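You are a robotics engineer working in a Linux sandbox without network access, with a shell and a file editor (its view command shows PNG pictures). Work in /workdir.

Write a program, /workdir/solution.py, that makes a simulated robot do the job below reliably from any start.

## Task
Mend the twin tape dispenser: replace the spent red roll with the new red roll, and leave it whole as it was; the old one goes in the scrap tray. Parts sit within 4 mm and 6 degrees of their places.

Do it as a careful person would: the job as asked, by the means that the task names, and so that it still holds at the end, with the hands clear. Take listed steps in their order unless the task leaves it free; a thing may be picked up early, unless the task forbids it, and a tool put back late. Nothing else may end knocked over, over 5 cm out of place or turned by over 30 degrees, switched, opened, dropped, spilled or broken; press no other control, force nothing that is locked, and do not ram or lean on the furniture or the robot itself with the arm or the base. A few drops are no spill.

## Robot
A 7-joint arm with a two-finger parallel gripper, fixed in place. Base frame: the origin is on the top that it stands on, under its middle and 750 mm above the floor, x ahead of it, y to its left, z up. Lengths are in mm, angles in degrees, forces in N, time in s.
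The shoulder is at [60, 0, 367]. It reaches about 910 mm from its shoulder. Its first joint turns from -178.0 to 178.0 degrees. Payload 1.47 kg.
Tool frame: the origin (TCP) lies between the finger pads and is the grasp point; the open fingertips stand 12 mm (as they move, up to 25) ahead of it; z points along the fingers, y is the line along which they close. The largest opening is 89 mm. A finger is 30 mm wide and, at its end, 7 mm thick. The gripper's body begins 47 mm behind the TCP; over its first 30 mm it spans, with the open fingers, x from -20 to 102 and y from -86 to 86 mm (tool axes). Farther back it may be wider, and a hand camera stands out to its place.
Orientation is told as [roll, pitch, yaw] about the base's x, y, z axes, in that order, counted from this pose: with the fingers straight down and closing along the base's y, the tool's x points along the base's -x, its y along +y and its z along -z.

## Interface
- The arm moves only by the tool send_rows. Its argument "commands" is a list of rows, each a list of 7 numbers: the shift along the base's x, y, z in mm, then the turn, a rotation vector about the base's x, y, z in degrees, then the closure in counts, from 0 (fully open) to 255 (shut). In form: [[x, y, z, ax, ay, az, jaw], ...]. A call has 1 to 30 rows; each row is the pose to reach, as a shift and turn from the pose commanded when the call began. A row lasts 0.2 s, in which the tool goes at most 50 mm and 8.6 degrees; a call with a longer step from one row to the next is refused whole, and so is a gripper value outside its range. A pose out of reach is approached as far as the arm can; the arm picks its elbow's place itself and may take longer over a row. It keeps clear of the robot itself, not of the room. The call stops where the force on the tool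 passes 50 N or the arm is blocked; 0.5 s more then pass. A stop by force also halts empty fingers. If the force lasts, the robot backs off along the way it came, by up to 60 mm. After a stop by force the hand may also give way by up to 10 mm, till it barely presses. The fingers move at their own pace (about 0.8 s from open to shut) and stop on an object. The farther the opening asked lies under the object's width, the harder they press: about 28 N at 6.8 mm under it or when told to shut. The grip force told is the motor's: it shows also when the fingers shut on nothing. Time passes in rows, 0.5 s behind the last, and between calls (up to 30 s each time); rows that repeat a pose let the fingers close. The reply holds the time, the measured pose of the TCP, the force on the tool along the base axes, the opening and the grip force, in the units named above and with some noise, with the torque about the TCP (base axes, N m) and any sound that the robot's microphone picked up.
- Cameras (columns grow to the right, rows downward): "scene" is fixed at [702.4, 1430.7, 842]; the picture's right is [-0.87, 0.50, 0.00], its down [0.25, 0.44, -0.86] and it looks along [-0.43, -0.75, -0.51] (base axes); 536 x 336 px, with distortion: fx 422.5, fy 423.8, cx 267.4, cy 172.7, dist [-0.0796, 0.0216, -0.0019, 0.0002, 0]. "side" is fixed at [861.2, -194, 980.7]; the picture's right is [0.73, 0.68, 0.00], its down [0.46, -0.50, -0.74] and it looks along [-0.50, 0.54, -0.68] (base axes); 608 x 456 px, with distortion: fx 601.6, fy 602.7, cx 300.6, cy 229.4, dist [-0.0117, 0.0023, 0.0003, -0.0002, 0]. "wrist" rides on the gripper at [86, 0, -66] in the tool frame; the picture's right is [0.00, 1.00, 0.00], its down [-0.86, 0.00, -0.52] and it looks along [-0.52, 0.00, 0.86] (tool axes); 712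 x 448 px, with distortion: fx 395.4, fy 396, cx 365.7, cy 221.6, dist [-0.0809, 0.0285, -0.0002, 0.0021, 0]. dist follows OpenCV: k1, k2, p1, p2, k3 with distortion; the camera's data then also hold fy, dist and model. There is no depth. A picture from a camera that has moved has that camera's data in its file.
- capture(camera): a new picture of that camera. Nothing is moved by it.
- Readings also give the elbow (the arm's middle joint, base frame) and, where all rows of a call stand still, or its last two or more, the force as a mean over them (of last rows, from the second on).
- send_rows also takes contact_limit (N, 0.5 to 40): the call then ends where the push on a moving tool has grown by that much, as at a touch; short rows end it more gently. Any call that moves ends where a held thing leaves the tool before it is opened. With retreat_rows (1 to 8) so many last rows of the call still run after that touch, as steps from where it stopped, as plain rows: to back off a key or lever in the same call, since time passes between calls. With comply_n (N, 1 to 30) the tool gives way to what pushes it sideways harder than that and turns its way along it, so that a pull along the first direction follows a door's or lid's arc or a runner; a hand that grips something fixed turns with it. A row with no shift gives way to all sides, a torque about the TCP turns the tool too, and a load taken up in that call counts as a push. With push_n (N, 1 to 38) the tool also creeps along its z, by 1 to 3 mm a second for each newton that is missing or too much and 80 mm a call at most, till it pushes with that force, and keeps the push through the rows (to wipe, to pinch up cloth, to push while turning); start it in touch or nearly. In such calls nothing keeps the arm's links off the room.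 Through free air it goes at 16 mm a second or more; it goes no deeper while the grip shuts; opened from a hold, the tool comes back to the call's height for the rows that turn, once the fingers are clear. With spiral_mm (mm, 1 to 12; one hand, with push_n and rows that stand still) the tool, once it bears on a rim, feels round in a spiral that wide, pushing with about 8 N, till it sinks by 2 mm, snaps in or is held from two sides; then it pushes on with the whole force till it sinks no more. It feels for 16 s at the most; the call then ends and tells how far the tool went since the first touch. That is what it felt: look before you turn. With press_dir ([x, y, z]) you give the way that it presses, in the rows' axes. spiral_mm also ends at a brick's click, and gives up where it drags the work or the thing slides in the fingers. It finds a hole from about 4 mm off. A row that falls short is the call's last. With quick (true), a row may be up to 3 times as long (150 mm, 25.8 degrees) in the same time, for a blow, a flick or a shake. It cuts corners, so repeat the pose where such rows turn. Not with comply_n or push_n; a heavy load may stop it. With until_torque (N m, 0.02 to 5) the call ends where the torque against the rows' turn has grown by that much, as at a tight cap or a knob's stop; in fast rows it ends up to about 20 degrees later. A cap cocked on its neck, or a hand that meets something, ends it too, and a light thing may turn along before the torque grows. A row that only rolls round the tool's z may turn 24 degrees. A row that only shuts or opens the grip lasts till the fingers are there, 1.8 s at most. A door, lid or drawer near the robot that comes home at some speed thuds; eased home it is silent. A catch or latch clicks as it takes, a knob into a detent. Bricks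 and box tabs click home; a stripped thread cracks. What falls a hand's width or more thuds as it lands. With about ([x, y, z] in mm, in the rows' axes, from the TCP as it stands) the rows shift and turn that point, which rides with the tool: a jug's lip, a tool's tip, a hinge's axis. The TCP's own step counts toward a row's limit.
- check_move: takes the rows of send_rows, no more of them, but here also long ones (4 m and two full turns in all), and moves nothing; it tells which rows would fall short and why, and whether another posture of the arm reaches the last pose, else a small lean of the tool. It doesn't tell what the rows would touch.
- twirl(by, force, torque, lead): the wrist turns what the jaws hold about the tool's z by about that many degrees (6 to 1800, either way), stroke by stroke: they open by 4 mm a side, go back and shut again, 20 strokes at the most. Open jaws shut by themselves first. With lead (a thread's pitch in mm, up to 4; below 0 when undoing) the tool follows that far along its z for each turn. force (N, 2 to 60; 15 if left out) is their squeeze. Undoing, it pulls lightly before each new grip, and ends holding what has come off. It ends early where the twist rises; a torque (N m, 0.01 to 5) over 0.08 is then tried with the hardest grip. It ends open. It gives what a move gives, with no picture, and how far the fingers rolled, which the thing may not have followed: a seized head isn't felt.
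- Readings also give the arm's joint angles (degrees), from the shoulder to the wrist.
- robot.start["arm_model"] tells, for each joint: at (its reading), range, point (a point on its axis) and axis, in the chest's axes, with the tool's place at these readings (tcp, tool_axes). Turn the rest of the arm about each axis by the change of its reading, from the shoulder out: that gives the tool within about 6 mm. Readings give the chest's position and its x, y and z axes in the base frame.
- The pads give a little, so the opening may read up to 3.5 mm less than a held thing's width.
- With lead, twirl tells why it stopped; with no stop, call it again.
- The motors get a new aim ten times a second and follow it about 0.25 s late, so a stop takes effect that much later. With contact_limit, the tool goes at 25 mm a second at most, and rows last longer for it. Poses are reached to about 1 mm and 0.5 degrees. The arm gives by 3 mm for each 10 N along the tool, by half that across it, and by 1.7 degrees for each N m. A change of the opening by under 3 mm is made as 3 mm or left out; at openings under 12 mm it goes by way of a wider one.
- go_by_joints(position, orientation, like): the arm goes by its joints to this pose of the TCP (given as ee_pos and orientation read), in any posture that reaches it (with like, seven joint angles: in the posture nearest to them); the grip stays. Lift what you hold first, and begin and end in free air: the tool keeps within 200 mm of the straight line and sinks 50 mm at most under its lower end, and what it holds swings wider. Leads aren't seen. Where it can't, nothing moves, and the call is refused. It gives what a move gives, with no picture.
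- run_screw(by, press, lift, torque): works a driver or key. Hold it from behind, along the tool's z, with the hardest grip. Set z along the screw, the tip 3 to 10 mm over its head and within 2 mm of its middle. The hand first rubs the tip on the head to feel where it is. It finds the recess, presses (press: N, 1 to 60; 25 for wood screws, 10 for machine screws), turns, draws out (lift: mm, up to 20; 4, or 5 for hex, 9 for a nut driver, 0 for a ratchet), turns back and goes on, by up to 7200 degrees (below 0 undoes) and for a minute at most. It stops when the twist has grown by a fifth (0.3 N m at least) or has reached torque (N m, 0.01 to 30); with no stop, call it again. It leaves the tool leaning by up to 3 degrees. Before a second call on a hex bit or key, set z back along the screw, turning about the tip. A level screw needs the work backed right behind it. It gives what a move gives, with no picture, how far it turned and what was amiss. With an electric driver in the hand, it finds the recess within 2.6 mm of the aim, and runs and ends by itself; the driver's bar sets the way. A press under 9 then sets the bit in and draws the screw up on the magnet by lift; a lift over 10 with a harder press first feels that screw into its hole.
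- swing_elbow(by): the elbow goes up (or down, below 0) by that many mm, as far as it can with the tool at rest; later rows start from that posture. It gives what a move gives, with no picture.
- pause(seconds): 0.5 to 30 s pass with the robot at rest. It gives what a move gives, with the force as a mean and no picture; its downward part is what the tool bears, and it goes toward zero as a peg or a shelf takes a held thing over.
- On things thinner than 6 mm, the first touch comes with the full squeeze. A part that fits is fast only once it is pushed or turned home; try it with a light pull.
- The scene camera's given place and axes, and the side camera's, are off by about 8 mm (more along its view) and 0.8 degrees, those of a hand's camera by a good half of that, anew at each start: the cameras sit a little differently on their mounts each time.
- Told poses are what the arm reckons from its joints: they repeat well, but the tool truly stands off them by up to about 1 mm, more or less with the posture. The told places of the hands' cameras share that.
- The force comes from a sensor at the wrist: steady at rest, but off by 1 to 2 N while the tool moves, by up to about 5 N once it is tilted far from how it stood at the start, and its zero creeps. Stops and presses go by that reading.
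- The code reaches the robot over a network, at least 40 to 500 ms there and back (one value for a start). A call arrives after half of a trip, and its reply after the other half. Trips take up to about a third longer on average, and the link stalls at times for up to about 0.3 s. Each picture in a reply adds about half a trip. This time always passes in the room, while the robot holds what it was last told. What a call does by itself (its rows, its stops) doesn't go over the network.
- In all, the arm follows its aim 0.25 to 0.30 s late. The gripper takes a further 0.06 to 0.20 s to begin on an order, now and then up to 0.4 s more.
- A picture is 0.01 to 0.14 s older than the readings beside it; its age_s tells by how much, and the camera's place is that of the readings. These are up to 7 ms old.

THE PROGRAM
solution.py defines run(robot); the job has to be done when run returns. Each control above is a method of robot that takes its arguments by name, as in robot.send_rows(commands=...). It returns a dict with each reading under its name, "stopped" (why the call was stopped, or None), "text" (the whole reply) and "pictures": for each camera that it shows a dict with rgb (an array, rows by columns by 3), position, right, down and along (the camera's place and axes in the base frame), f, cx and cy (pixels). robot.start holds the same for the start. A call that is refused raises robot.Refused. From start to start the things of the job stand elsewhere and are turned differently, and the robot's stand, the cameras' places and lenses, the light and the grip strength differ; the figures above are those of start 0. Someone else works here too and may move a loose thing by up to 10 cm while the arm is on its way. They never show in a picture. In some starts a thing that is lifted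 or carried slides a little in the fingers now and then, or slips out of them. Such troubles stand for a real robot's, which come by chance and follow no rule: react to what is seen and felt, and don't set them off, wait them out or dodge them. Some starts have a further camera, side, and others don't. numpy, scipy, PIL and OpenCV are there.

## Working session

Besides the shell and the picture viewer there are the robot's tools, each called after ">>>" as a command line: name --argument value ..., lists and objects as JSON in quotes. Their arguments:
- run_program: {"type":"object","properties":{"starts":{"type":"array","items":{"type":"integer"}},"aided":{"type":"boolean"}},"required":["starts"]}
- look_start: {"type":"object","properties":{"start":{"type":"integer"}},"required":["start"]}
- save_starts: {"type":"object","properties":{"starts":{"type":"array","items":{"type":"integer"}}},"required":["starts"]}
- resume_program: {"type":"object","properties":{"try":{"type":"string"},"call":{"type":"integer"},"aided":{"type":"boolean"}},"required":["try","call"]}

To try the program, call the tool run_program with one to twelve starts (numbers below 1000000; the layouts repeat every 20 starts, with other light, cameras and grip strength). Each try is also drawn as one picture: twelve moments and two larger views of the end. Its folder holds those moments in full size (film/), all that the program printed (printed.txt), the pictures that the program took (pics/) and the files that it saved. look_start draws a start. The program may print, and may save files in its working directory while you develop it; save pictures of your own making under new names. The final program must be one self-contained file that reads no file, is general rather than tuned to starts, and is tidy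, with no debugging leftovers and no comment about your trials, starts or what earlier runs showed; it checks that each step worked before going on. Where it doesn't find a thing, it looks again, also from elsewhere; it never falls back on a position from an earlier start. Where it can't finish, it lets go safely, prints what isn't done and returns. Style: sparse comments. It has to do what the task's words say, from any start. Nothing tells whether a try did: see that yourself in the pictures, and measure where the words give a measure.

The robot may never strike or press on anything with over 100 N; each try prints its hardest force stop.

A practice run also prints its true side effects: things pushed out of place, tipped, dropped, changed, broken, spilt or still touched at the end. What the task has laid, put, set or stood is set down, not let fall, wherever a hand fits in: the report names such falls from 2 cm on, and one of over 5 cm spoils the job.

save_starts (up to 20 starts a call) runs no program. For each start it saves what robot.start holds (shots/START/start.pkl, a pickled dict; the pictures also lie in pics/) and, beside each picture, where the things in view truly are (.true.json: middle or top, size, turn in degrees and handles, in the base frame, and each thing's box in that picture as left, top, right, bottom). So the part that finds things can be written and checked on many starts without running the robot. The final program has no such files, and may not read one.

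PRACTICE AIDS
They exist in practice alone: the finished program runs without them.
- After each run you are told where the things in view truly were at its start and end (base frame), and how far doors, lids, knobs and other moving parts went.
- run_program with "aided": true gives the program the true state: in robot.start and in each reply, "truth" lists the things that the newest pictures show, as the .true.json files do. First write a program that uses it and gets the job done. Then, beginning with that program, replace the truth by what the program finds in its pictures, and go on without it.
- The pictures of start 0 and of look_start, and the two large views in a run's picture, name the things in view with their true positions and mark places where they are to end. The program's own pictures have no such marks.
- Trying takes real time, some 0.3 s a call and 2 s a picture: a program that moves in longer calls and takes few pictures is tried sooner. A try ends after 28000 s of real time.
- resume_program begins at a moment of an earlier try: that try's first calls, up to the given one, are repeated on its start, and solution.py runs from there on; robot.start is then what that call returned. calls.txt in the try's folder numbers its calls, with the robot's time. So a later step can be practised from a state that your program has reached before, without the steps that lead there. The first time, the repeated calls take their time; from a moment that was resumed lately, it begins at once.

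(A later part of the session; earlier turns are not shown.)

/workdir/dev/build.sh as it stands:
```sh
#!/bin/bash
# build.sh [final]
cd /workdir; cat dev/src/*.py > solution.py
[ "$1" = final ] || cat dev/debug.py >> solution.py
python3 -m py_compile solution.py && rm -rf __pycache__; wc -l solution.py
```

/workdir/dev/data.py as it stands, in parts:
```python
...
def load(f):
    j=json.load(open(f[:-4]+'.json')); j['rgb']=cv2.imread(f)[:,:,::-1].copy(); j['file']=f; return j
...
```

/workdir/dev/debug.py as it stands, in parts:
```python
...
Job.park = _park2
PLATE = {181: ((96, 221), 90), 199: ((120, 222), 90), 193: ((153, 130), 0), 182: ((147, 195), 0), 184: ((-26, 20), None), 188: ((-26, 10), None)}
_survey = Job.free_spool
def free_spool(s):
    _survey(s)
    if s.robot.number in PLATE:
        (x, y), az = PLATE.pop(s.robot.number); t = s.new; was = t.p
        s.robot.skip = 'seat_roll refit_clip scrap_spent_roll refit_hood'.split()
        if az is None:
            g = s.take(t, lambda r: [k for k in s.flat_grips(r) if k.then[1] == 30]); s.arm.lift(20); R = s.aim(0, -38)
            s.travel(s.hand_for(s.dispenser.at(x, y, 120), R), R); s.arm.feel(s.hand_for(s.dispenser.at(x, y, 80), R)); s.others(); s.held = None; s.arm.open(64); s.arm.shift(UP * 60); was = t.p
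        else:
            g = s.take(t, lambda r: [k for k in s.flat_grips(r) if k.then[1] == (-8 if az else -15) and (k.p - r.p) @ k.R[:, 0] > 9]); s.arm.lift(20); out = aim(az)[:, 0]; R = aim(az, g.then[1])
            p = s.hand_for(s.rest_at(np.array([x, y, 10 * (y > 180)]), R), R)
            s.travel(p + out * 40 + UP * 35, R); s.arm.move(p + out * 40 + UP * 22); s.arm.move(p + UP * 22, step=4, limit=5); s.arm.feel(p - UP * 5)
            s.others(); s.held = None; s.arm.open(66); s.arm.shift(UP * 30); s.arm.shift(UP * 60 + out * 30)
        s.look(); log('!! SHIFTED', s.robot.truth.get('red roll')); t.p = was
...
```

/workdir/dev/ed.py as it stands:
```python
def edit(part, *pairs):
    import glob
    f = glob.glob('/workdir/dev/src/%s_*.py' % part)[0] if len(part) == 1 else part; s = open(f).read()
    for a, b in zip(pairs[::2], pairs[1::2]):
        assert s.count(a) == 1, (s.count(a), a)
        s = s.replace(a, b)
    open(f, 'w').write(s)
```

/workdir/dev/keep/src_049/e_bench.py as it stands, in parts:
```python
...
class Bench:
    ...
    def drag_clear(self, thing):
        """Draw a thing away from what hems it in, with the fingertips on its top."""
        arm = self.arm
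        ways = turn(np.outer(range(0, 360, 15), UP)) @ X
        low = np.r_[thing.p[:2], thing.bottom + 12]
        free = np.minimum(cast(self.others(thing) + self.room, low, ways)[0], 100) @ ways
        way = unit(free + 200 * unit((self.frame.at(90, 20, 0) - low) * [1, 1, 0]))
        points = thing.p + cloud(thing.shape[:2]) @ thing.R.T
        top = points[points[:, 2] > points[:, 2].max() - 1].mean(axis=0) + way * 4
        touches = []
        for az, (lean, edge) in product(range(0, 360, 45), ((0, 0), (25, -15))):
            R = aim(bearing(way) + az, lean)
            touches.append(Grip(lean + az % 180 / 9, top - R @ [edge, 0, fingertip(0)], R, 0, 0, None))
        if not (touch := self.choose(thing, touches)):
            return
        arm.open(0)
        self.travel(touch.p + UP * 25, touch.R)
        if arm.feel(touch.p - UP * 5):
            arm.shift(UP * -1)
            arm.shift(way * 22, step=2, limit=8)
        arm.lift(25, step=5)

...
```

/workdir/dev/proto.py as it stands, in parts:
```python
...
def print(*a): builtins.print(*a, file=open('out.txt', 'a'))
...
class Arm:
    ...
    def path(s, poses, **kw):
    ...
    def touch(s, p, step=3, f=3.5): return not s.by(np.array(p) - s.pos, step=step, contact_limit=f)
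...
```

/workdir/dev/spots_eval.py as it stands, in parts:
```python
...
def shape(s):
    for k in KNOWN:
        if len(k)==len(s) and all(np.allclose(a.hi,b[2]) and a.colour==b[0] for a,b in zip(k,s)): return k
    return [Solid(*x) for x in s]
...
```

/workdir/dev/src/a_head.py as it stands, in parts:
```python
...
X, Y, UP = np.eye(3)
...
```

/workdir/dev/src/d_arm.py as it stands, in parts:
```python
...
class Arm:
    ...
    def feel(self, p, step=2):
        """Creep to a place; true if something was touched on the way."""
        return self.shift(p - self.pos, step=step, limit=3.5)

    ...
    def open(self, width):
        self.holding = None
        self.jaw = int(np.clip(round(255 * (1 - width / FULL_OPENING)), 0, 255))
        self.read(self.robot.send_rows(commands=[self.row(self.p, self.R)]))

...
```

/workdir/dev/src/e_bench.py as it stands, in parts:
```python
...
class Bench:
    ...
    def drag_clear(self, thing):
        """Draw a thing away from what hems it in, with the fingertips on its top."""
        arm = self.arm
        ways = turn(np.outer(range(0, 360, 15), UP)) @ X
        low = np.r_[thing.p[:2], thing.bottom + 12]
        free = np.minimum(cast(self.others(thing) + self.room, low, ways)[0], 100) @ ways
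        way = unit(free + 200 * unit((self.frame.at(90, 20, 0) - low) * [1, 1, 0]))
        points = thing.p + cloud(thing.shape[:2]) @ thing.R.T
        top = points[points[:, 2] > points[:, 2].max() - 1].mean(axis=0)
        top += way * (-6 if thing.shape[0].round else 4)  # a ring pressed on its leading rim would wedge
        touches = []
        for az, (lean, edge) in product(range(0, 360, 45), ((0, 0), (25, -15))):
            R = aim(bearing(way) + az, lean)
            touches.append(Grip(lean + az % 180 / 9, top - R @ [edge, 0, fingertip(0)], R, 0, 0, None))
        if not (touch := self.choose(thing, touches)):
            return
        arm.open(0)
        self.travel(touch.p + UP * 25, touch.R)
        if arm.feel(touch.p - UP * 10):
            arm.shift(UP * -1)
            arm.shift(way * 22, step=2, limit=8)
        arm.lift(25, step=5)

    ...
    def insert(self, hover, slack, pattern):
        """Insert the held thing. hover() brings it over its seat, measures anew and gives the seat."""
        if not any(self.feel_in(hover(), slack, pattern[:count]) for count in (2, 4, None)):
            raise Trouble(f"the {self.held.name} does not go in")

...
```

>>> run_program --starts '[181,199,182,184,188]' --aided true

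```text
start 181: the program ran to its end; ended at 331 s after 186 calls; force stops 0; side effects: none; picture: runs/054_start181/film.png
truly, at the start (base frame, mm): green roll middle [130.0, 391.0, 54.0], turned 63.0 degrees; spool clip middle [130.0, 391.0, 74.0], turned 90.0 degrees; red roll middle [168.0, 230.0, 20.0], turned 78.0 degrees; spool clip middle [130.0, 329.0, 74.0], turned 90.0 degrees; dust hood middle [129.0, 360.0, 77.0], turned 90.0 degrees; spent red roll middle [130.0, 329.0, 54.0], turned 66.0 degrees; scrap tray top [140.0, 522.0, 14.0], turned 90.0 degrees; twin tape dispenser middle [150.0, 360.0, 37.0], turned 90.0 degrees; tape work board middle [130.0, 380.0, 5.0], turned 90.0 degrees; scrap tray middle [140.0, 522.0, 24.0], turned 90.0 degrees
truly, at the end (base frame, mm): ribbed spool middle [129.0, 390.0, 54.0], turned 180.0 degrees; ribbed spool middle [126.0, 321.0, 74.0], turned 170.0 degrees; green roll middle [129.0, 390.0, 54.0], turned 180.0 degrees; spool clip middle [129.0, 390.0, 74.0], turned 91.0 degrees; red roll middle [126.0, 321.0, 74.0], turned 110.0 degrees; spool clip middle [162.0, 660.0, 25.0], turned -65.0 degrees; dust hood middle [52.0, 659.0, 35.0], turned 90.0 degrees; spent red roll middle [103.0, 523.0, 24.0], turned 161.0 degrees; scrap tray top [140.0, 522.0, 14.0], turned 90.0 degrees; twin tape dispenser middle [149.0, 359.0, 37.0], turned 91.0 degrees; tape work board middle [130.0, 380.0, 5.0], turned 90.0 degrees; scrap tray middle [140.0, 522.0, 24.0], turned 90.0 degrees; tape dispenser middle [-34.0, 174.0, 22.0], turned 91.0 degrees; full tape roll middle [-117.0, 343.0, 6.0], turned 90.0 degrees
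truly, parts that move: top pedestal drawer slides from 0 (shut) to 405 (open) mm: 0 at the start, 0 to 0 on the way, 0 at the end
free_spool: there is no room to take the new roll
The new red roll is in, clip and hood are back on, and the spent roll is in the tray.

start 199: the program ran to its end; ended at 301 s after 193 calls; force stops 0; side effects: none; picture: runs/054_start199/film.png
truly, at the start (base frame, mm): ribbed spool middle [180.0, 391.0, 54.0], turned 65.0 degrees; ribbed spool middle [180.0, 329.0, 54.0], turned 66.0 degrees; green roll middle [180.0, 391.0, 54.0], turned 65.0 degrees; spool clip middle [180.0, 391.0, 74.0], turned 90.0 degrees; red roll middle [85.0, 253.0, 19.0], turned -102.0 degrees; spool clip middle [180.0, 329.0, 74.0], turned 90.0 degrees; dust hood middle [179.0, 360.0, 77.0], turned 90.0 degrees; spent red roll middle [180.0, 329.0, 54.0], turned 66.0 degrees; scrap tray top [190.0, 522.0, 14.0], turned 90.0 degrees; tape dispenser leaflet middle [-54.0, 630.0, 133.0], turned 91.0 degrees; twin tape dispenser middle [200.0, 360.0, 37.0], turned 90.0 degrees; scrap tray middle [190.0, 522.0, 24.0], turned 90.0 degrees; tape work board middle [180.0, 380.0, 5.0], turned 90.0 degrees; full tape roll middle [-67.0, 343.0, 6.0], turned 90.0 degrees
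truly, at the end (base frame, mm): ribbed spool middle [180.0, 392.0, 54.0], turned 179.0 degrees; ribbed spool middle [176.0, 327.0, 74.0], turned -144.0 degrees; green roll middle [180.0, 392.0, 54.0], turned 179.0 degrees; spool clip middle [180.0, 392.0, 74.0], turned 90.0 degrees; red roll middle [176.0, 327.0, 74.0], turned -92.0 degrees; spool clip middle [213.0, 659.0, 25.0], turned -65.0 degrees; dust hood middle [102.0, 658.0, 35.0], turned 90.0 degrees; spent red roll middle [153.0, 523.0, 24.0], turned 161.0 degrees; scrap tray top [190.0, 522.0, 14.0], turned 90.0 degrees; twin tape dispenser middle [200.0, 360.0, 37.0], turned 90.0 degrees; tape work board middle [180.0, 380.0, 5.0], turned 90.0 degrees; scrap tray middle [190.0, 522.0, 24.0], turned 90.0 degrees; tape dispenser middle [16.0, 174.0, 22.0], turned 91.0 degrees; full tape roll middle [-67.0, 343.0, 6.0], turned 90.0 degrees; tape dispenser leaflet middle [-54.0, 630.0, 133.0], turned 91.0 degrees
truly, parts that move: top pedestal drawer slides from 0 (shut) to 405 (open) mm: 0 at the start, 0 to 0 on the way, 0 at the end; cable hatch flap turns from 0 (shut) to 100 (open) degrees: 37 at the start, 37 to 37 on the way, 37 at the end
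The new red roll is in, clip and hood are back on, and the spent roll is in the tray.

start 182: the program ran to its end; ended at 304 s after 198 calls; force stops 0; side effects: none; picture: runs/054_start182/film.png
truly, at the start (base frame, mm): green roll middle [230.0, 391.0, 54.0], turned 67.0 degrees; spool clip middle [230.0, 391.0, 74.0], turned 90.0 degrees; red roll middle [231.0, 171.0, 16.0], turned 74.0 degrees; spool clip middle [230.0, 329.0, 74.0], turned 90.0 degrees; dust hood middle [229.0, 360.0, 77.0], turned 90.0 degrees; spent red roll middle [230.0, 329.0, 54.0], turned 67.0 degrees; scrap tray top [240.0, 522.0, 14.0], turned 90.0 degrees; twin tape dispenser middle [250.0, 360.0, 37.0], turned 90.0 degrees
truly, at the end (base frame, mm): ribbed spool middle [230.0, 391.0, 54.0], turned 176.0 degrees; ribbed spool middle [225.0, 323.0, 74.0], turned -158.0 degrees; green roll middle [230.0, 391.0, 54.0], turned 176.0 degrees; spool clip middle [230.0, 391.0, 74.0], turned 90.0 degrees; red roll middle [225.0, 323.0, 74.0], turned 160.0 degrees; spool clip middle [262.0, 659.0, 25.0], turned -65.0 degrees; dust hood middle [150.0, 658.0, 35.0], turned 90.0 degrees; spent red roll middle [203.0, 523.0, 24.0], turned 162.0 degrees; scrap tray top [240.0, 522.0, 14.0], turned 90.0 degrees; twin tape dispenser middle [250.0, 360.0, 37.0], turned 90.0 degrees; tape work board middle [230.0, 380.0, 5.0], turned 90.0 degrees; scrap tray middle [240.0, 522.0, 24.0], turned 90.0 degrees; tape dispenser middle [66.0, 174.0, 22.0], turned 91.0 degrees; full tape roll middle [-17.0, 343.0, 6.0], turned 90.0 degrees
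truly, parts that move: top pedestal drawer slides from 0 (shut) to 405 (open) mm: 0 at the start, 0 to 0 on the way, 0 at the end
The new red roll is in, clip and hood are back on, and the spent roll is in the tray.

start 184: the program ran to its end; ended at 283 s after 185 calls; force stops 0; side effects: none; picture: runs/054_start184/film.png
truly, at the start (base frame, mm): ribbed spool middle [230.0, 441.0, 54.0], turned 65.0 degrees; ribbed spool middle [230.0, 379.0, 54.0], turned 66.0 degrees; green roll middle [230.0, 441.0, 54.0], turned 65.0 degrees; spool clip middle [230.0, 441.0, 74.0], turned 90.0 degrees; red roll middle [132.0, 370.0, 18.0], turned 4.0 degrees; spool clip middle [230.0, 379.0, 74.0], turned 90.0 degrees; dust hood middle [229.0, 410.0, 77.0], turned 90.0 degrees; spent red roll middle [230.0, 379.0, 54.0], turned 66.0 degrees; scrap tray top [240.0, 572.0, 14.0], turned 90.0 degrees; twin tape dispenser middle [250.0, 410.0, 37.0], turned 90.0 degrees; tape work board middle [230.0, 430.0, 5.0], turned 90.0 degrees; tape spool middle [51.0, 224.0, 33.0], turned 118.0 degrees; nearly used-up tape roll middle [51.0, 221.0, 33.0], turned 106.0 degrees; tape dispenser middle [66.0, 224.0, 22.0], turned 91.0 degrees; full tape roll middle [-17.0, 393.0, 6.0], turned 90.0 degrees; scrap tray middle [240.0, 572.0, 24.0], turned 90.0 degrees
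truly, at the end (base frame, mm): ribbed spool middle [229.0, 440.0, 54.0], turned 178.0 degrees; ribbed spool middle [226.0, 375.0, 74.0], turned -171.0 degrees; green roll middle [229.0, 440.0, 54.0], turned 178.0 degrees; spool clip middle [229.0, 440.0, 74.0], turned 91.0 degrees; red roll middle [226.0, 375.0, 74.0], turned -85.0 degrees; spool clip middle [260.0, 711.0, 25.0], turned -64.0 degrees; dust hood middle [150.0, 708.0, 35.0], turned 90.0 degrees; spent red roll middle [202.0, 573.0, 24.0], turned 159.0 degrees; scrap tray top [240.0, 572.0, 14.0], turned 90.0 degrees; twin tape dispenser middle [249.0, 409.0, 37.0], turned 91.0 degrees; tape work board middle [230.0, 430.0, 5.0], turned 90.0 degrees; scrap tray middle [240.0, 572.0, 24.0], turned 90.0 degrees; tape spool middle [51.0, 224.0, 33.0], turned 118.0 degrees; nearly used-up tape roll middle [51.0, 221.0, 33.0], turned 106.0 degrees; tape dispenser middle [66.0, 224.0, 22.0], turned 91.0 degrees; full tape roll middle [-17.0, 393.0, 6.0], turned 90.0 degrees
truly, parts that move: top pedestal drawer slides from 0 (shut) to 405 (open) mm: 0 at the start, 0 to 0 on the way, 0 at the end
free_spool: there is no room to take the new roll
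The new red roll is in, clip and hood are back on, and the spent roll is in the tray.

start 188: the program ran to its end; ended at 313 s after 179 calls; force stops 0; side effects: none; picture: runs/054_start188/film.png
truly, at the start (base frame, mm): ribbed spool middle [391.0, 20.0, 54.0], turned -25.0 degrees; ribbed spool middle [329.0, 20.0, 54.0], turned -24.0 degrees; green roll middle [391.0, 20.0, 54.0], turned -25.0 degrees; spool clip middle [391.0, 20.0, 74.0], turned 0.0 degrees; red roll middle [263.0, 123.0, 17.0], turned 114.0 degrees; spool clip middle [329.0, 20.0, 74.0], turned 0.0 degrees; dust hood middle [360.0, 21.0, 77.0], turned 0.0 degrees; spent red roll middle [329.0, 20.0, 54.0], turned -24.0 degrees; scrap tray top [522.0, 10.0, 14.0], turned 0.0 degrees; full tape end middle [322.0, 275.0, 6.0], turned 152.0 degrees; tape spool middle [174.0, 198.0, 33.0], turned 28.0 degrees; nearly used-up tape roll middle [171.0, 198.0, 33.0], turned 16.0 degrees; full tape roll middle [343.0, 267.0, 6.0], turned 0.0 degrees; tape dispenser middle [174.0, 184.0, 22.0], turned 1.0 degrees; twin tape dispenser middle [360.0, 0.0, 37.0], turned 0.0 degrees; tape work board middle [380.0, 20.0, 5.0], turned 0.0 degrees
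truly, at the end (base frame, mm): ribbed spool middle [390.0, 21.0, 54.0], turned 90.0 degrees; ribbed spool middle [325.0, 23.0, 74.0], turned 99.0 degrees; green roll middle [390.0, 21.0, 54.0], turned 90.0 degrees; spool clip middle [390.0, 21.0, 74.0], turned 1.0 degrees; red roll middle [325.0, 23.0, 74.0], turned 25.0 degrees; spool clip middle [661.0, -12.0, 25.0], turned -154.0 degrees; dust hood middle [659.0, 98.0, 35.0], turned 0.0 degrees; spent red roll middle [523.0, 47.0, 24.0], turned 71.0 degrees; scrap tray top [522.0, 10.0, 14.0], turned 0.0 degrees; twin tape dispenser middle [359.0, 1.0, 37.0], turned 1.0 degrees; tape work board middle [380.0, 20.0, 5.0], turned 0.0 degrees; scrap tray middle [522.0, 10.0, 24.0], turned 0.0 degrees; tape spool middle [174.0, 198.0, 33.0], turned 28.0 degrees; nearly used-up tape roll middle [171.0, 198.0, 33.0], turned 16.0 degrees; tape dispenser middle [174.0, 184.0, 22.0], turned 1.0 degrees; full tape roll middle [343.0, 267.0, 6.0], turned 0.0 degrees
truly, parts that move: top pedestal drawer slides from 0 (shut) to 405 (open) mm: 0 at the start, 0 to 0 on the way, 0 at the end; cable hatch flap turns from 0 (shut) to 100 (open) degrees: 37 at the start, 37 to 37 on the way, 37 at the end
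free_spool: there is no room to take the new roll
The new red roll is in, clip and hood are back on, and the spent roll is in the tray.
```

```bash
cd /workdir && for s in 181 184 188; do echo == $s; grep -B5 -A9 "TROUBLE" runs/054_start$s/out.txt | cut -c1-170; done; for s in 199 182; do echo == $s; grep -A9 SHIFTED runs/054_start$s/out.txt | cut -c1-170; done
```

```text
== 181
   107 189.0 feel True short [0.1 0.  3. ] f [-0.6  1.6 -2.4]
   109 191.9 choose False
   110 191.9 choose az -65 lean 0 then None
   116 210.1 feel True short [0.2 0.3 9.3] f [ 0.2  0.1 -0.1]
   119 214.8 drag_clear False
!! TROUBLE 119 214.8 there is no room to take the new roll ['free_spool', 'take']
FIT_SPOOL 120 216.4
   125 221.9 spot True 0.94/2 new roll at [-128.9  -17.8   19.5] rise 90 err [ 0.   0.3 -0.5] tilt 0
   126 221.9 choose az -30 lean -8 then [90. -8.]
   134 238.1 take [ 5.5 -0.  15.7] new roll at [-129.   -17.9   19.5] rise 90 err [-0.   0.2 -0.5] tilt 0 w 53.5 [0.95]
   carry new roll [(139, 139)] 125
   139 245.4 check_hold [ 5.4  0.  16.4] new roll at [-35.3  23.1 107.8] rise 90 err [ 0.2  0.1 -0.2] tilt 0 [0.97, 0.95, 1.0]
   141 252.1 feel True short [ 0.   0.2 11.6] f [-0.1 -0.7  0.2]
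   147 258.6 spot True 0.94/2 new roll at [-34.5  23.2  73.6] rise 90 err [ 0.1  0.2 -0.4] tilt 0
   151 264.2 find_spool spot True spool at [165.4  45.1  36.2] rise 64 err [-0.2 -0.1  0.2] tilt 156 [0.84, 0.99]
== 184
   110 163.9 feel True short [-0.4 -0.4  3.8] f [-0.1  0.   0.7]
   112 166.6 choose False
   113 166.6 choose az 106 lean 0 then None
   119 180.9 feel True short [ 0.4 -0.2  3.4] f [0.3 0.3 0.4]
   122 186.3 drag_clear False
!! TROUBLE 122 186.3 there is no room to take the new roll ['free_spool', 'take']
FIT_SPOOL 123 187.7
   129 197.4 spot True 0.88/2 new roll at [-37.7 122.8  16.4] rise -74 err [0.7 0.9 0.4] tilt 16
   130 197.4 choose az 90 lean -8 then [-90.    7.8]
   138 215.6 take [ 4.7 -0.  16.6] new roll at [-37.8 122.9  16.4] rise -74 err [0.7 1.  0.4] tilt 16 w 53.5 [0.78]
   carry new roll [(154, 154)] 124
   143 222.2 check_hold [ 4.6 -0.  16.9] new roll at [-35.   22.6 108.1] rise -89 err [-0.1  0.9  0.1] tilt 0 [0.93, 0.78, 0.99]
   145 227.7 feel True short [ 0.1  0.8 11.5] f [-0.3  0.2  0.5]
   151 233.4 spot True 0.94/2 new roll at [-34.2  23.1  73.6] rise 90 err [-0.3  0.3 -0.4] tilt 0
   155 237.0 find_spool spot True spool at [164.5  44.8  37. ] rise 84 err [ 0.1  0.9 -1. ] tilt 175 [0.88, 0.98]
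== 188
   108 189.2 feel True short [0.1 0.1 2. ] f [-1.5  0.   0.8]
   110 192.2 choose False
   111 192.2 choose az 158 lean 25 then None
   116 204.2 feel True short [ 0.7 -0.6  8.2] f [ 0.1 -0.4  1.2]
   119 210.5 drag_clear False
!! TROUBLE 119 210.5 there is no room to take the new roll ['free_spool', 'take']
FIT_SPOOL 120 212.2
   127 223.5 spot True 0.91/2 new roll at [-94.1 125.5  16. ] rise 75 err [ 0.1 -0.6  0. ] tilt 15
   128 223.5 choose az 90 lean -15 then [90.  -0.3]
   134 239.1 take [10.4  0.  16.9] new roll at [-94.3 125.3  16. ] rise 75 err [-0.1 -0.8  0. ] tilt 15 w 54.0 [0.82]
   carry new roll [(75, 125)] 125
   138 243.8 check_hold [10.4  0.1 16.9] new roll at [-34.8  22.7 108.9] rise 89 err [-0.5  0.2 -0.1] tilt 1 [0.95, 0.82, 1.0]
   140 250.3 feel True short [-0.  -0.1 12.2] f [-0.7  0.4  1.3]
   146 256.9 spot True 0.95/2 new roll at [-34.5  22.5  73.6] rise 90 err [-0.2  0.  -0.4] tilt 0
   150 261.8 find_spool spot True spool at [165.   44.3  37.1] rise 83 err [-1.   0.  -0.9] tilt 174 [0.88, 0.98]
== 199
!! SHIFTED [{'name': 'red roll', 'centre': [121.0, 221.0, 20.0], 'size': [54.0, 54.0, 19.0], 'yaw': -102.0, 'tilt': 0, 'foot_top_z': [10.0, 29.0]}]
FIT_SPOOL 128 203.6
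   132 206.9 spot True 0.95/2 new roll at [-139.9   77.9   19.5] rise -90 err [ 0.7 -0.4 -0.5] tilt 0
   136 211.7 spot True 0.96/2 new roll at [-139.4   77.7   19.5] rise -90 err [ 1.1 -0.5 -0.5] tilt 0
   137 211.7 choose az -11 lean -8 then [-90.  -8.]
   146 228.8 take [-10.3  -0.   16.5] new roll at [-139.2   78.4   19.5] rise -90 err [ 1.3  0.1 -0.5] tilt 0 w 54.1 [0.95]
   carry new roll [(137, 137)] 124
   151 234.1 check_hold [-11.7  -0.1  18.1] new roll at [-36.   22.7 107.2] rise -90 err [-0.7 -0.1 -0.8] tilt 0 [0.96, 0.95, 0.75]
   153 240.1 feel True short [ 0.1 -0.1 10.9] f [-0.5 -0.2  0.8]
   159 246.0 spot True 0.95/2 new roll at [-33.6  22.5  73.6] rise 90 err [ 0.7 -0.3 -0.4] tilt 0
== 182
!! SHIFTED [{'name': 'red roll', 'centre': [147.0, 199.0, 20.0], 'size': [54.0, 54.0, 19.0], 'yaw': 74.0, 'tilt': 0, 'foot_top_z': [10.0, 29.0]}]
FIT_SPOOL 130 199.9
   134 204.0 spot True 0.94/2 new roll at [-161.5  101.5   19.6] rise -90 err [-2.7  1.5 -0.4] tilt 0
   138 209.0 spot True 0.92/2 new roll at [-161.4  100.5   19.6] rise -90 err [-2.6  0.5 -0.4] tilt 0
   139 209.0 choose az -86 lean -15 then [-90. -15.]
   148 227.0 take [-10.4   0.   16.7] new roll at [-161.2  101.2   19.6] rise -90 err [-2.4  1.1 -0.4] tilt 0 w 54.0 [0.99]
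   carry new roll [(135, 135)] 122
   153 232.8 check_hold [-13.    0.1  17.7] new roll at [-37.7  22.7 107.7] rise -89 err [-2.7  0.9 -1.3] tilt 1 [0.94, 0.99, 0.97]
   155 238.7 feel True short [-0.4  0.1 10.8] f [-0.2 -0.1  0.8]
   161 244.4 spot True 0.94/2 new roll at [-32.9  23.1  73.5] rise 90 err [-0.9  1.4 -0.5] tilt 0
```

```bash
cd /workdir && for s in 181 184 188; do python3 dev/replay.py 054_start$s 116 119 | cut -c1-250; done
```

```text
116 send_rows 18 rows -> [ -0.2   0.3 -34.7   0.    0.    0.  255. ] {'contact_limit': 3.5} | 210.1 [170.6, 224.9, 53.4] [0.2, 0.1, -0.1] 0.0 stopped in row 16: the force on the tool changed by as much  
117 send_rows 1 rows -> [  0.   0.  -1.   0.   0.   0. 255.] {} | 211.2 [170.6, 224.9, 53.3] [0.2, -1.1, 3.3] 0.0  
118 send_rows 11 rows -> [ -9.6  19.8   0.    0.    0.    0.  255. ] {'contact_limit': 8} | 212.7 [169.8, 225.7, 53.5] [0.2, -0.2, -0.4] 0.0 stopped in row 3: the force on the tool changed by as much a 
119 send_rows 6 rows -> [  0.   0.  25.   0.   0.   0. 255.] {} | 214.8 [170.0, 225.8, 77.3] [0.0, -0.6, -0.4] 0.0  
116 go_by_joints {'position': [194.0, 462.0, 130.0], 'orientation': [-3.0, 22.0, -8.0], 'like': [65.0, 26.0, 1.0, 117.0, 27.0, 49.0, -126.0]} | 171.8 [193.3, 461.5, 130.4] [-0.3, 0.0, 0.3] 0.0  
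117 go_by_joints {'position': [155.0, 365.0, 130.0], 'orientation': [0.0, 0.0, 17.0], 'like': [75.0, 6.0, 0.0, 148.0, -0.0, 26.0, -122.0]} | 174.0 [154.7, 366.0, 130.6] [0.0, 0.3, 0.0] 0.0  
118 send_rows 10 rows -> [  0.    0.  -45.5   0.    0.    0.  255. ] {'contact_limit': 5} | 176.6 [155.2, 365.7, 84.8] [0.1, 0.1, 0.1] 0.0  
119 send_rows 18 rows -> [ -0.5  -0.4 -35.    0.    0.    0.  255. ] {'contact_limit': 3.5} | 180.9 [155.1, 365.1, 53.2] [0.3, 0.3, 0.4] 0.0 stopped in row 18: the force on the tool changed by as much  
116 send_rows 18 rows -> [  0.3   0.  -34.6   0.    0.    0.  255. ] {'contact_limit': 3.5} | 204.2 [255.3, 102.5, 60.2] [0.1, -0.4, 1.2] 0.0 stopped in row 16: the force on the tool changed by as much  
117 send_rows 1 rows -> [  0.   0.  -1.   0.   0.   0. 255.] {} | 205.3 [254.5, 103.0, 59.8] [0.7, -1.0, 2.4] 0.0  
118 send_rows 11 rows -> [ 20.5  -7.9   0.    0.    0.    0.  255. ] {'contact_limit': 8} | 208.4 [275.5, 95.5, 59.6] [-0.2, 0.0, 0.3] 0.0  
119 send_rows 6 rows -> [  0.   0.  25.   0.   0.   0. 255.] {} | 210.5 [275.0, 95.0, 84.1] [-0.2, -0.2, 0.2] 0.0  
```

```bash
cd /workdir && sed -n 112,119p runs/054_start181/calls.txt; cat > solution.py <<'E'
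import numpy as np
def run(robot):
    def show(tag,r):
        c=robot.capture(camera='scene'); t=[k['centre'] for k in c['truth'] if k['name']=='red roll']
        print(tag,r['ee_pos'],r['ft_force'],(r['stopped'] or '')[:70],t)
    show('start',robot.start)
    rows=lambda d,n:[[*(np.array(d)*k/n).tolist(),0,0,0,255] for k in range(1,n+1)]
    for tag,d,kw in (('push4+limit',(10,20,0),dict(push_n=4,contact_limit=12)),('push4+comply',(-10,-20,0),dict(push_n=4,comply_n=10)),('push3',(20,0,0),dict(push_n=3)),('push2',(-20,0,0),dict(push_n=2))):
        try: show(tag,robot.send_rows(commands=rows(d,11),**kw))
        except robot.Refused as e: print(tag,'refused',e)
E
```

```text
112 196.6 s send_rows
113 199.4 s go_by_joints
114 202.2 s go_by_joints
115 206.1 s send_rows
116 210.1 s send_rows
117 211.2 s send_rows
118 212.7 s send_rows
119 214.8 s send_rows
```

>>> resume_program --try "054_start181" --call 116 --aided true

```text
start 181: the program ran to its end; ended at 223 s after 9 calls; force stops 0; side effects: red roll is still touched; picture: runs/055_start181/film.png
truly, at the start (base frame, mm): green roll middle [130.0, 391.0, 54.0], turned 63.0 degrees; spool clip middle [130.0, 391.0, 74.0], turned 90.0 degrees; red roll middle [168.0, 230.0, 20.0], turned 78.0 degrees; spool clip middle [130.0, 329.0, 74.0], turned 90.0 degrees; dust hood middle [129.0, 360.0, 77.0], turned 90.0 degrees; spent red roll middle [130.0, 329.0, 54.0], turned 66.0 degrees; scrap tray top [140.0, 522.0, 14.0], turned 90.0 degrees; twin tape dispenser middle [150.0, 360.0, 37.0], turned 90.0 degrees; tape work board middle [130.0, 380.0, 5.0], turned 90.0 degrees; scrap tray middle [140.0, 522.0, 24.0], turned 90.0 degrees
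truly, at the end (base frame, mm): ribbed spool middle [102.0, 524.0, 36.0], turned 165.0 degrees; green roll middle [129.0, 389.0, 54.0], turned 180.0 degrees; spool clip middle [129.0, 390.0, 74.0], turned 91.0 degrees; red roll middle [168.0, 229.0, 19.0], turned 79.0 degrees; spool clip middle [162.0, 660.0, 25.0], turned -65.0 degrees; dust hood middle [52.0, 659.0, 35.0], turned 90.0 degrees; spent red roll middle [102.0, 523.0, 24.0], turned 161.0 degrees; scrap tray top [140.0, 522.0, 14.0], turned 90.0 degrees; twin tape dispenser middle [149.0, 359.0, 37.0], turned 91.0 degrees; tape work board middle [130.0, 380.0, 5.0], turned 90.0 degrees; tape dispenser middle [-34.0, 174.0, 22.0], turned 91.0 degrees; full tape roll middle [-117.0, 343.0, 6.0], turned 90.0 degrees; scrap tray middle [140.0, 522.0, 24.0], turned 90.0 degrees
truly, parts that move: top pedestal drawer slides from 0 (shut) to 405 (open) mm: 0 at the start, 0 to 0 on the way, 0 at the end
start [170.3, 225.1, 53.4] [0.2, 0.1, -0.1] stopped in row 16: the force on the tool changed by as much as was ask [[168.0, 230.0, 19.0]]
push4+limit [171.5, 227.2, 53.1] [0.4, -0.3, -0.2] stopped in row 4: the force on the tool changed by as much as was aske [[168.0, 230.0, 20.0]]
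push4+comply [163.3, 210.9, 53.3] [1.1, 1.3, 2.8]  [[168.0, 229.0, 20.0]]
push3 [182.1, 209.3, 53.6] [-0.2, -0.1, -0.2]  [[168.0, 229.0, 20.0]]
push2 [163.2, 209.2, 53.3] [2.0, -1.5, 3.3]  [[168.0, 229.0, 19.0]]
```

```bash
cd /workdir && python3 - <<'E'
import sys; sys.path.insert(0,'dev')
from ed import edit
edit('e','''        top += way * (-6 if thing.shape[0].round else 4)  # a ring pressed on its leading rim would wedge
''','','if arm.feel(touch.p - UP * 10):','if arm.feel(touch.p - UP * 5):')
edit('/workdir/dev/debug.py','if k.then[1] == 30]','if 28 < k.then[1] < 50]','if k.then[1] == (-8 if az else -15) and','if abs(k.then[1] - (-8 if az else -15)) < 1 and')
E
time (python3 dev/cover.py 15 10 > /tmp/c1.txt & python3 dev/cover.py 4 8 > /tmp/c2.txt; wait); cat /tmp/c1.txt /tmp/c2.txt; python3 - <<'E'
import json,glob,numpy as np
for n in range(20):
    T={}
    for f in glob.glob('/workdir/shots/%d/pics/*.true.json'%n):
        for t in json.load(open(f))['things']:
            if 'centre' in t: T[t['name']]=t
    if 'tape dispenser leaflet' in T:
        l=T['tape dispenser leaflet']; d=np.array(l['centre'])-T['dust hood']['centre']
        if n not in (3,6,8): d=np.array([d[1],-d[0],0])
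        print(n,d[:2]+[0,21],l['size'],l['yaw'],l['tilt'])
E
```

```text
layout 15 [132. 435.  18.] rows: base y down from +100, cols: base x -100..100
 535           .           
 515     x x . . # # #     
 495   x x x 1 . . . # #   
 475   x x x 1 . . # # #   
 455   x x x 1 . . # # #   
 435 x x x x 1 . . # # # # 
 415   . . . . . . # # #   
 395   . . . . . . # # #   
 375   . . . . . . # # #   
 355     . . . . . # #     
 335           .           
layout 10 [ 82. 345.  18.] rows: base y down from +100, cols: base x -100..100
 445           .           
 425     x x . . . # #     
 405   . . . . . . # # #   
 385   . . . . . . # # #   
 365   . . . . . . # # #   
 345 . . . . . . . # # # # 
 325   . . . . . . . # #   
 305   . . . . . . . . .   
 285   . . . . . . . . .   
 265     # # # # . . .     
 245           #           
layout 4 [132. 370.  18.] rows: base y down from +100, cols: base x -100..100
 470           .           
 450     x x 1 . . # #     
 430   x x x . . . # # #   
 410   . . . . . . # # #   
 390   . . . . . . # # #   
 370 . . . . . . . # # # # 
 350   . . . . . . # # #   
 330   . . . . . . # # #   
 310   . . . . . . . . .   
 290     . . . . . . .     
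 270           #           
layout 8 [263. 123.  17.] rows: base y down from +100, cols: base x -100..100
 223           .           
 203     # # . . . . .     
 183   # # # . . . . . .   
 163   # # # . . . . . .   
 143   # # # . . . . . .   
 123 # # # # . . . . . . . 
 103   . . . . . . . . .   
  83   . . . . . # # # #   
  63   . . . . . # # # #   
  43     . . . . # # #     
  23           .           
1 [312. 296.] [420.0, 193.0, 265.0] 95.0 0
5 [277. 252.] [420.0, 193.0, 265.0] 90.0 0
8 [338. 255.] [420.0, 193.0, 265.0] 5.0 0
9 [281. 302.] [420.0, 193.0, 265.0] 94.0 0
12 [281. 284.] [420.0, 193.0, 265.0] 95.0 0
13 [236. 274.] [420.0, 193.0, 265.0] 87.0 0
15 [348. 291.] [420.0, 193.0, 265.0] 93.0 0
real	3m57.656s
user	6m46.818s
sys	0m0.161s
```

```bash
cd /workdir && python3 - <<'E'
import sys; sys.path.insert(0,'dev')
from ed import edit
edit('/workdir/dev/debug.py',"184: ((-26, 20), None), 188: ((-26, 10), None)","191: ((-28, 20), None), 186: ((-28, 14), None)")
E
dev/build.sh
```

```text
1664 solution.py
```

>>> run_program --starts '[181,191,186]' --aided true

```text
start 181: the program ran to its end; ended at 363 s after 212 calls; force stops 0; side effects: none; picture: runs/056_start181/film.png
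truly, at the start (base frame, mm): green roll middle [130.0, 391.0, 54.0], turned 63.0 degrees; spool clip middle [130.0, 391.0, 74.0], turned 90.0 degrees; red roll middle [168.0, 230.0, 20.0], turned 78.0 degrees; spool clip middle [130.0, 329.0, 74.0], turned 90.0 degrees; dust hood middle [129.0, 360.0, 77.0], turned 90.0 degrees; spent red roll middle [130.0, 329.0, 54.0], turned 66.0 degrees; scrap tray top [140.0, 522.0, 14.0], turned 90.0 degrees; twin tape dispenser middle [150.0, 360.0, 37.0], turned 90.0 degrees; tape work board middle [130.0, 380.0, 5.0], turned 90.0 degrees; scrap tray middle [140.0, 522.0, 24.0], turned 90.0 degrees
truly, at the end (base frame, mm): ribbed spool middle [129.0, 390.0, 54.0], turned 175.0 degrees; ribbed spool middle [127.0, 324.0, 74.0], turned 172.0 degrees; green roll middle [129.0, 390.0, 54.0], turned 175.0 degrees; spool clip middle [129.0, 390.0, 74.0], turned 91.0 degrees; red roll middle [127.0, 324.0, 74.0], turned 104.0 degrees; spool clip middle [162.0, 660.0, 25.0], turned -64.0 degrees; dust hood middle [52.0, 657.0, 35.0], turned 90.0 degrees; spent red roll middle [103.0, 523.0, 24.0], turned 161.0 degrees; scrap tray top [140.0, 522.0, 14.0], turned 90.0 degrees; twin tape dispenser middle [149.0, 360.0, 37.0], turned 91.0 degrees; tape work board middle [130.0, 380.0, 5.0], turned 90.0 degrees; scrap tray middle [140.0, 522.0, 24.0], turned 90.0 degrees; tape dispenser middle [-34.0, 174.0, 22.0], turned 91.0 degrees; full tape roll middle [-117.0, 343.0, 6.0], turned 90.0 degrees
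truly, parts that move: top pedestal drawer slides from 0 (shut) to 405 (open) mm: 0 at the start, 0 to 0 on the way, 0 at the end
fit_spool: a pose is out of reach
fit_spool: there is no room to take the new roll
The new red roll is in, clip and hood are back on, and the spent roll is in the tray.

start 191: the program ran to its end; ended at 270 s after 187 calls; force stops 0; side effects: none; picture: runs/056_start191/film.png
truly, at the start (base frame, mm): ribbed spool middle [230.0, 441.0, 54.0], turned 63.0 degrees; ribbed spool middle [230.0, 379.0, 54.0], turned 66.0 degrees; green roll middle [230.0, 441.0, 54.0], turned 63.0 degrees; spool clip middle [230.0, 441.0, 74.0], turned 90.0 degrees; red roll middle [260.0, 284.0, 20.0], turned 103.0 degrees; spool clip middle [230.0, 379.0, 74.0], turned 90.0 degrees; dust hood middle [229.0, 410.0, 77.0], turned 90.0 degrees; spent red roll middle [230.0, 379.0, 54.0], turned 66.0 degrees; scrap tray top [240.0, 572.0, 14.0], turned 90.0 degrees; twin tape dispenser middle [250.0, 410.0, 37.0], turned 90.0 degrees; tape work board middle [230.0, 430.0, 5.0], turned 90.0 degrees; scrap tray middle [240.0, 572.0, 24.0], turned 90.0 degrees; full tape roll middle [-17.0, 393.0, 6.0], turned 90.0 degrees; tape dispenser leaflet middle [-49.0, 669.0, 133.0], turned 86.0 degrees; nearly used-up tape roll middle [52.0, 221.0, 33.0], turned 106.0 degrees; tape dispenser middle [66.0, 224.0, 22.0], turned 91.0 degrees
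truly, at the end (base frame, mm): ribbed spool middle [229.0, 440.0, 54.0], turned 178.0 degrees; ribbed spool middle [226.0, 374.0, 74.0], turned 148.0 degrees; green roll middle [229.0, 440.0, 54.0], turned 178.0 degrees; spool clip middle [229.0, 440.0, 74.0], turned 90.0 degrees; red roll middle [226.0, 374.0, 74.0], turned 74.0 degrees; spool clip middle [262.0, 711.0, 25.0], turned -65.0 degrees; dust hood middle [152.0, 709.0, 35.0], turned 90.0 degrees; spent red roll middle [202.0, 573.0, 24.0], turned 160.0 degrees; scrap tray top [240.0, 572.0, 14.0], turned 90.0 degrees; twin tape dispenser middle [250.0, 409.0, 37.0], turned 90.0 degrees; tape work board middle [230.0, 430.0, 5.0], turned 90.0 degrees; scrap tray middle [240.0, 572.0, 24.0], turned 90.0 degrees; tape spool middle [52.0, 224.0, 33.0], turned 118.0 degrees; nearly used-up tape roll middle [52.0, 221.0, 33.0], turned 106.0 degrees; tape dispenser middle [66.0, 224.0, 22.0], turned 91.0 degrees; full tape roll middle [-17.0, 393.0, 6.0], turned 90.0 degrees
truly, parts that move: top pedestal drawer slides from 0 (shut) to 405 (open) mm: 0 at the start, 0 to 0 on the way, 0 at the end
The new red roll is in, clip and hood are back on, and the spent roll is in the tray.

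start 186: the program ran to its end; ended at 316 s after 178 calls; force stops 0; side effects: none; picture: runs/056_start186/film.png
truly, at the start (base frame, mm): ribbed spool middle [441.0, -30.0, 54.0], turned -26.0 degrees; ribbed spool middle [379.0, -30.0, 54.0], turned -23.0 degrees; green roll middle [441.0, -30.0, 54.0], turned -26.0 degrees; spool clip middle [441.0, -30.0, 74.0], turned 0.0 degrees; red roll middle [295.0, -97.0, 20.0], turned 78.0 degrees; spool clip middle [379.0, -30.0, 74.0], turned 0.0 degrees; dust hood middle [410.0, -29.0, 77.0], turned 0.0 degrees; spent red roll middle [379.0, -30.0, 54.0], turned -23.0 degrees; scrap tray top [572.0, -40.0, 14.0], turned 0.0 degrees; full tape end middle [372.0, 225.0, 6.0], turned 152.0 degrees; full tape roll middle [393.0, 217.0, 6.0], turned 0.0 degrees; tape spool middle [224.0, 148.0, 33.0], turned 28.0 degrees; nearly used-up tape roll middle [221.0, 148.0, 33.0], turned 16.0 degrees; tape dispenser leaflet middle [690.0, 214.0, 133.0], turned -9.0 degrees; tape dispenser middle [224.0, 134.0, 22.0], turned 1.0 degrees; cable hatch flap middle [600.0, 447.0, 27.0], turned to 37.0 degrees (shut 0.0, open 100.0)
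truly, at the end (base frame, mm): ribbed spool middle [441.0, -30.0, 54.0], turned 89.0 degrees; ribbed spool middle [374.0, -26.0, 74.0], turned 72.0 degrees; green roll middle [441.0, -30.0, 54.0], turned 89.0 degrees; spool clip middle [441.0, -30.0, 74.0], turned 0.0 degrees; red roll middle [374.0, -26.0, 74.0], turned 74.0 degrees; spool clip middle [710.0, -62.0, 25.0], turned -155.0 degrees; dust hood middle [709.0, 48.0, 35.0], turned 0.0 degrees; spent red roll middle [572.0, -3.0, 24.0], turned 70.0 degrees; scrap tray top [572.0, -40.0, 14.0], turned 0.0 degrees; twin tape dispenser middle [410.0, -50.0, 37.0], turned 0.0 degrees; tape work board middle [430.0, -30.0, 5.0], turned 0.0 degrees; scrap tray middle [572.0, -40.0, 24.0], turned 0.0 degrees; tape spool middle [224.0, 148.0, 33.0], turned 28.0 degrees; nearly used-up tape roll middle [221.0, 148.0, 33.0], turned 16.0 degrees; tape dispenser middle [224.0, 134.0, 22.0], turned 1.0 degrees; full tape roll middle [393.0, 217.0, 6.0], turned 0.0 degrees
truly, parts that move: cable hatch flap turns from 0 (shut) to 100 (open) degrees: 37 at the start, 37 to 37 on the way, 37 at the end; top pedestal drawer slides from 0 (shut) to 405 (open) mm: 0 at the start, 0 to 0 on the way, 0 at the end
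free_spool: the new roll has moved
The new red roll is in, clip and hood are back on, and the spent roll is in the tray.
```

```bash
cd /workdir && for s in 181 191; do echo == $s; grep -A19 SHIFTED runs/056_start$s/out.txt | cut -c1-200; done; grep -A8 TROUBLE runs/056_start186/out.txt | cut -c1-200
```

```text
== 181
!! SHIFTED [{'name': 'red roll', 'centre': [97.0, 221.0, 20.0], 'size': [54.0, 54.0, 19.0], 'yaw': 102.0, 'tilt': 0, 'foot_top_z': [10.0, 29.0]}]
FIT_SPOOL 132 233.1
   136 237.3 spot True 0.97/2 new roll at [-137.7   54.1   19.6] rise 90 err [-0.1  0.7 -0.4] tilt 0
   140 243.1 spot True 0.97/2 new roll at [-137.7   54.2   19.6] rise 90 err [-0.   0.8 -0.4] tilt 0
   141 243.1 choose az 3 lean -8 then [90. -8.]
       144 249.8 ["out of reach, approached as far as the arm can: row 4 (row 4: the arm would meet the robot's body; short by 5.0 mm and 0.0 degrees"] [-0.1, -0.5, 0.0]
!! TROUBLE 144 249.8 a pose is out of reach ['fit_spool', 'lay_new_roll', 'take', '_travel2', 'travel', 'move', 'halt']
   149 254.9 spot True 0.97/2 new roll at [-137.7   54.    19.6] rise 90 err [-0.1  0.6 -0.4] tilt 0
   149 254.9 choose False
   149 254.9 choose False
   149 254.9 drag_clear False
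!! TROUBLE 149 254.9 there is no room to take the new roll ['fit_spool', 'lay_new_roll', 'take']
   153 260.7 spot True 0.97/2 new roll at [-137.8   54.1   19.6] rise 90 err [-0.1  0.7 -0.4] tilt 0
   154 260.7 choose az -2 lean -8 then [90. -8.]
   163 279.3 take [-10.1   0.   16.2] new roll at [-137.7   54.2   19.6] rise 90 err [ 0.   0.8 -0.4] tilt 0 w 54.0 [0.98]
   carry new roll [(137, 137)] 123
   168 285.1 check_hold [-10.6   0.   16.7] new roll at [-35.4  23.1 108.3] rise 90 err [-0.4 -0.2  0.3] tilt 1 [0.99, 0.98, 0.96]
   170 291.7 feel True short [ 0.3  0.6 11.8] f [-0.1 -0.8 -0.1]
   176 298.2 spot True 0.91/2 new roll at [-33.8  22.7  73.6] rise 90 err [ 0.2  0.4 -0.4] tilt 0
   180 304.4 find_spool spot True spool at [164.4  44.7  37.4] rise 86 err [-0.8  0.5 -0.6] tilt 177 [0.88, 1.0]
== 191
!! SHIFTED [{'name': 'red roll', 'centre': [231.0, 369.0, 71.0], 'size': [54.0, 54.0, 19.0], 'yaw': 72.0, 'tilt': 29, 'foot_top_z': [46.0, 95.0]}]
FIT_SPOOL 129 191.3
   133 194.4 spot True 0.95/2 new roll at [-39.9  18.3  71. ] rise 62 err [0.8 0.2 0. ] tilt 29
   134 194.4 choose az -0 lean -8 then [90.  19.7]
   140 204.8 take [-10.3  -0.   17. ] new roll at [-39.8  18.6  71. ] rise 62 err [0.8 0.5 0. ] tilt 29 w 53.6 [0.93]
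   carry new roll [(146, 146)] 128
   145 210.5 check_hold [-11.   -0.1  17.5] new roll at [-35.7  22.8 107.5] rise 89 err [ 0.9 -0.3  0.5] tilt 2 [0.5, 0.93, 0.97]
   147 216.1 feel True short [-0.2  1.  12.2] f [ 1.4 -0.4  2.2]
   153 221.8 spot True 0.93/2 new roll at [-34.2  23.3  73.5] rise 90 err [ 0.5  0.2 -0.5] tilt 0
   157 225.3 find_spool spot True spool at [163.8  46.3  37.4] rise 86 err [ 0.3 -0.2 -0.6] tilt 177 [0.84, 1.0]
   158 225.3 choose az 14 lean -4 then [90.   0.1]
   164 235.1 take [ 3.6  0.  29.9] spool at [163.8  46.4  37.4] rise 86 err [ 0.4 -0.1 -0.6] tilt 177 w 30.0 [1.0]
   carry spool [(151, 158)] 158
   168 239.8 check_hold [ 3.6 -0.  29.2] spool at [-34.2  22.9 129.4] rise 90 err [ 0.4 -0.1  0.4] tilt 179 [0.52, 0.52, 0.06]
   170 247.2 feel True short [ 0.1 -0.   8.4] f [0.2 0.3 0.4]
   176 252.2 spot True 0.93/2 new roll at [-33.8  22.9  73.5] rise 90 err [ 0.9 -0.2 -0.5] tilt 0
   179 258.4 feel True short [-0.3 -0.2  8.6] f [0.3 0.1 0.3]
       184 265.9 ['heard: snap'] [-1.5, -2.9, 15.8]
   185 266.7 press True 
STEP_BACK 186 267.6
!! TROUBLE 115 205.4 the new roll has moved ['free_spool', 'take']
FIT_SPOOL 116 207.7
   120 213.6 spot True 0.92/2 new roll at [-138.9   14.4   19.6] rise 90 err [-0.2  0.7 -0.4] tilt 0
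   124 219.5 spot True 0.93/2 new roll at [-139.    14.3   19.5] rise 90 err [-0.3  0.5 -0.5] tilt 0
   125 219.5 choose az 4 lean -8 then [90. -8.]
   131 234.9 take [ 6.   0.  16.2] new roll at [-138.8   14.4   19.5] rise 90 err [-0.1  0.7 -0.5] tilt 0 w 54.1 [0.95]
   carry new roll [(97, 125)] 125
   135 239.4 check_hold [ 6.   0.1 16.3] new roll at [-34.7  23.  108.3] rise 90 err [0.  0.8 0.3] tilt 0 [0.96, 0.95, 0.97]
   137 245.9 feel True short [-0.1  0.1 11.8] f [0.1 0.  0.1]
```

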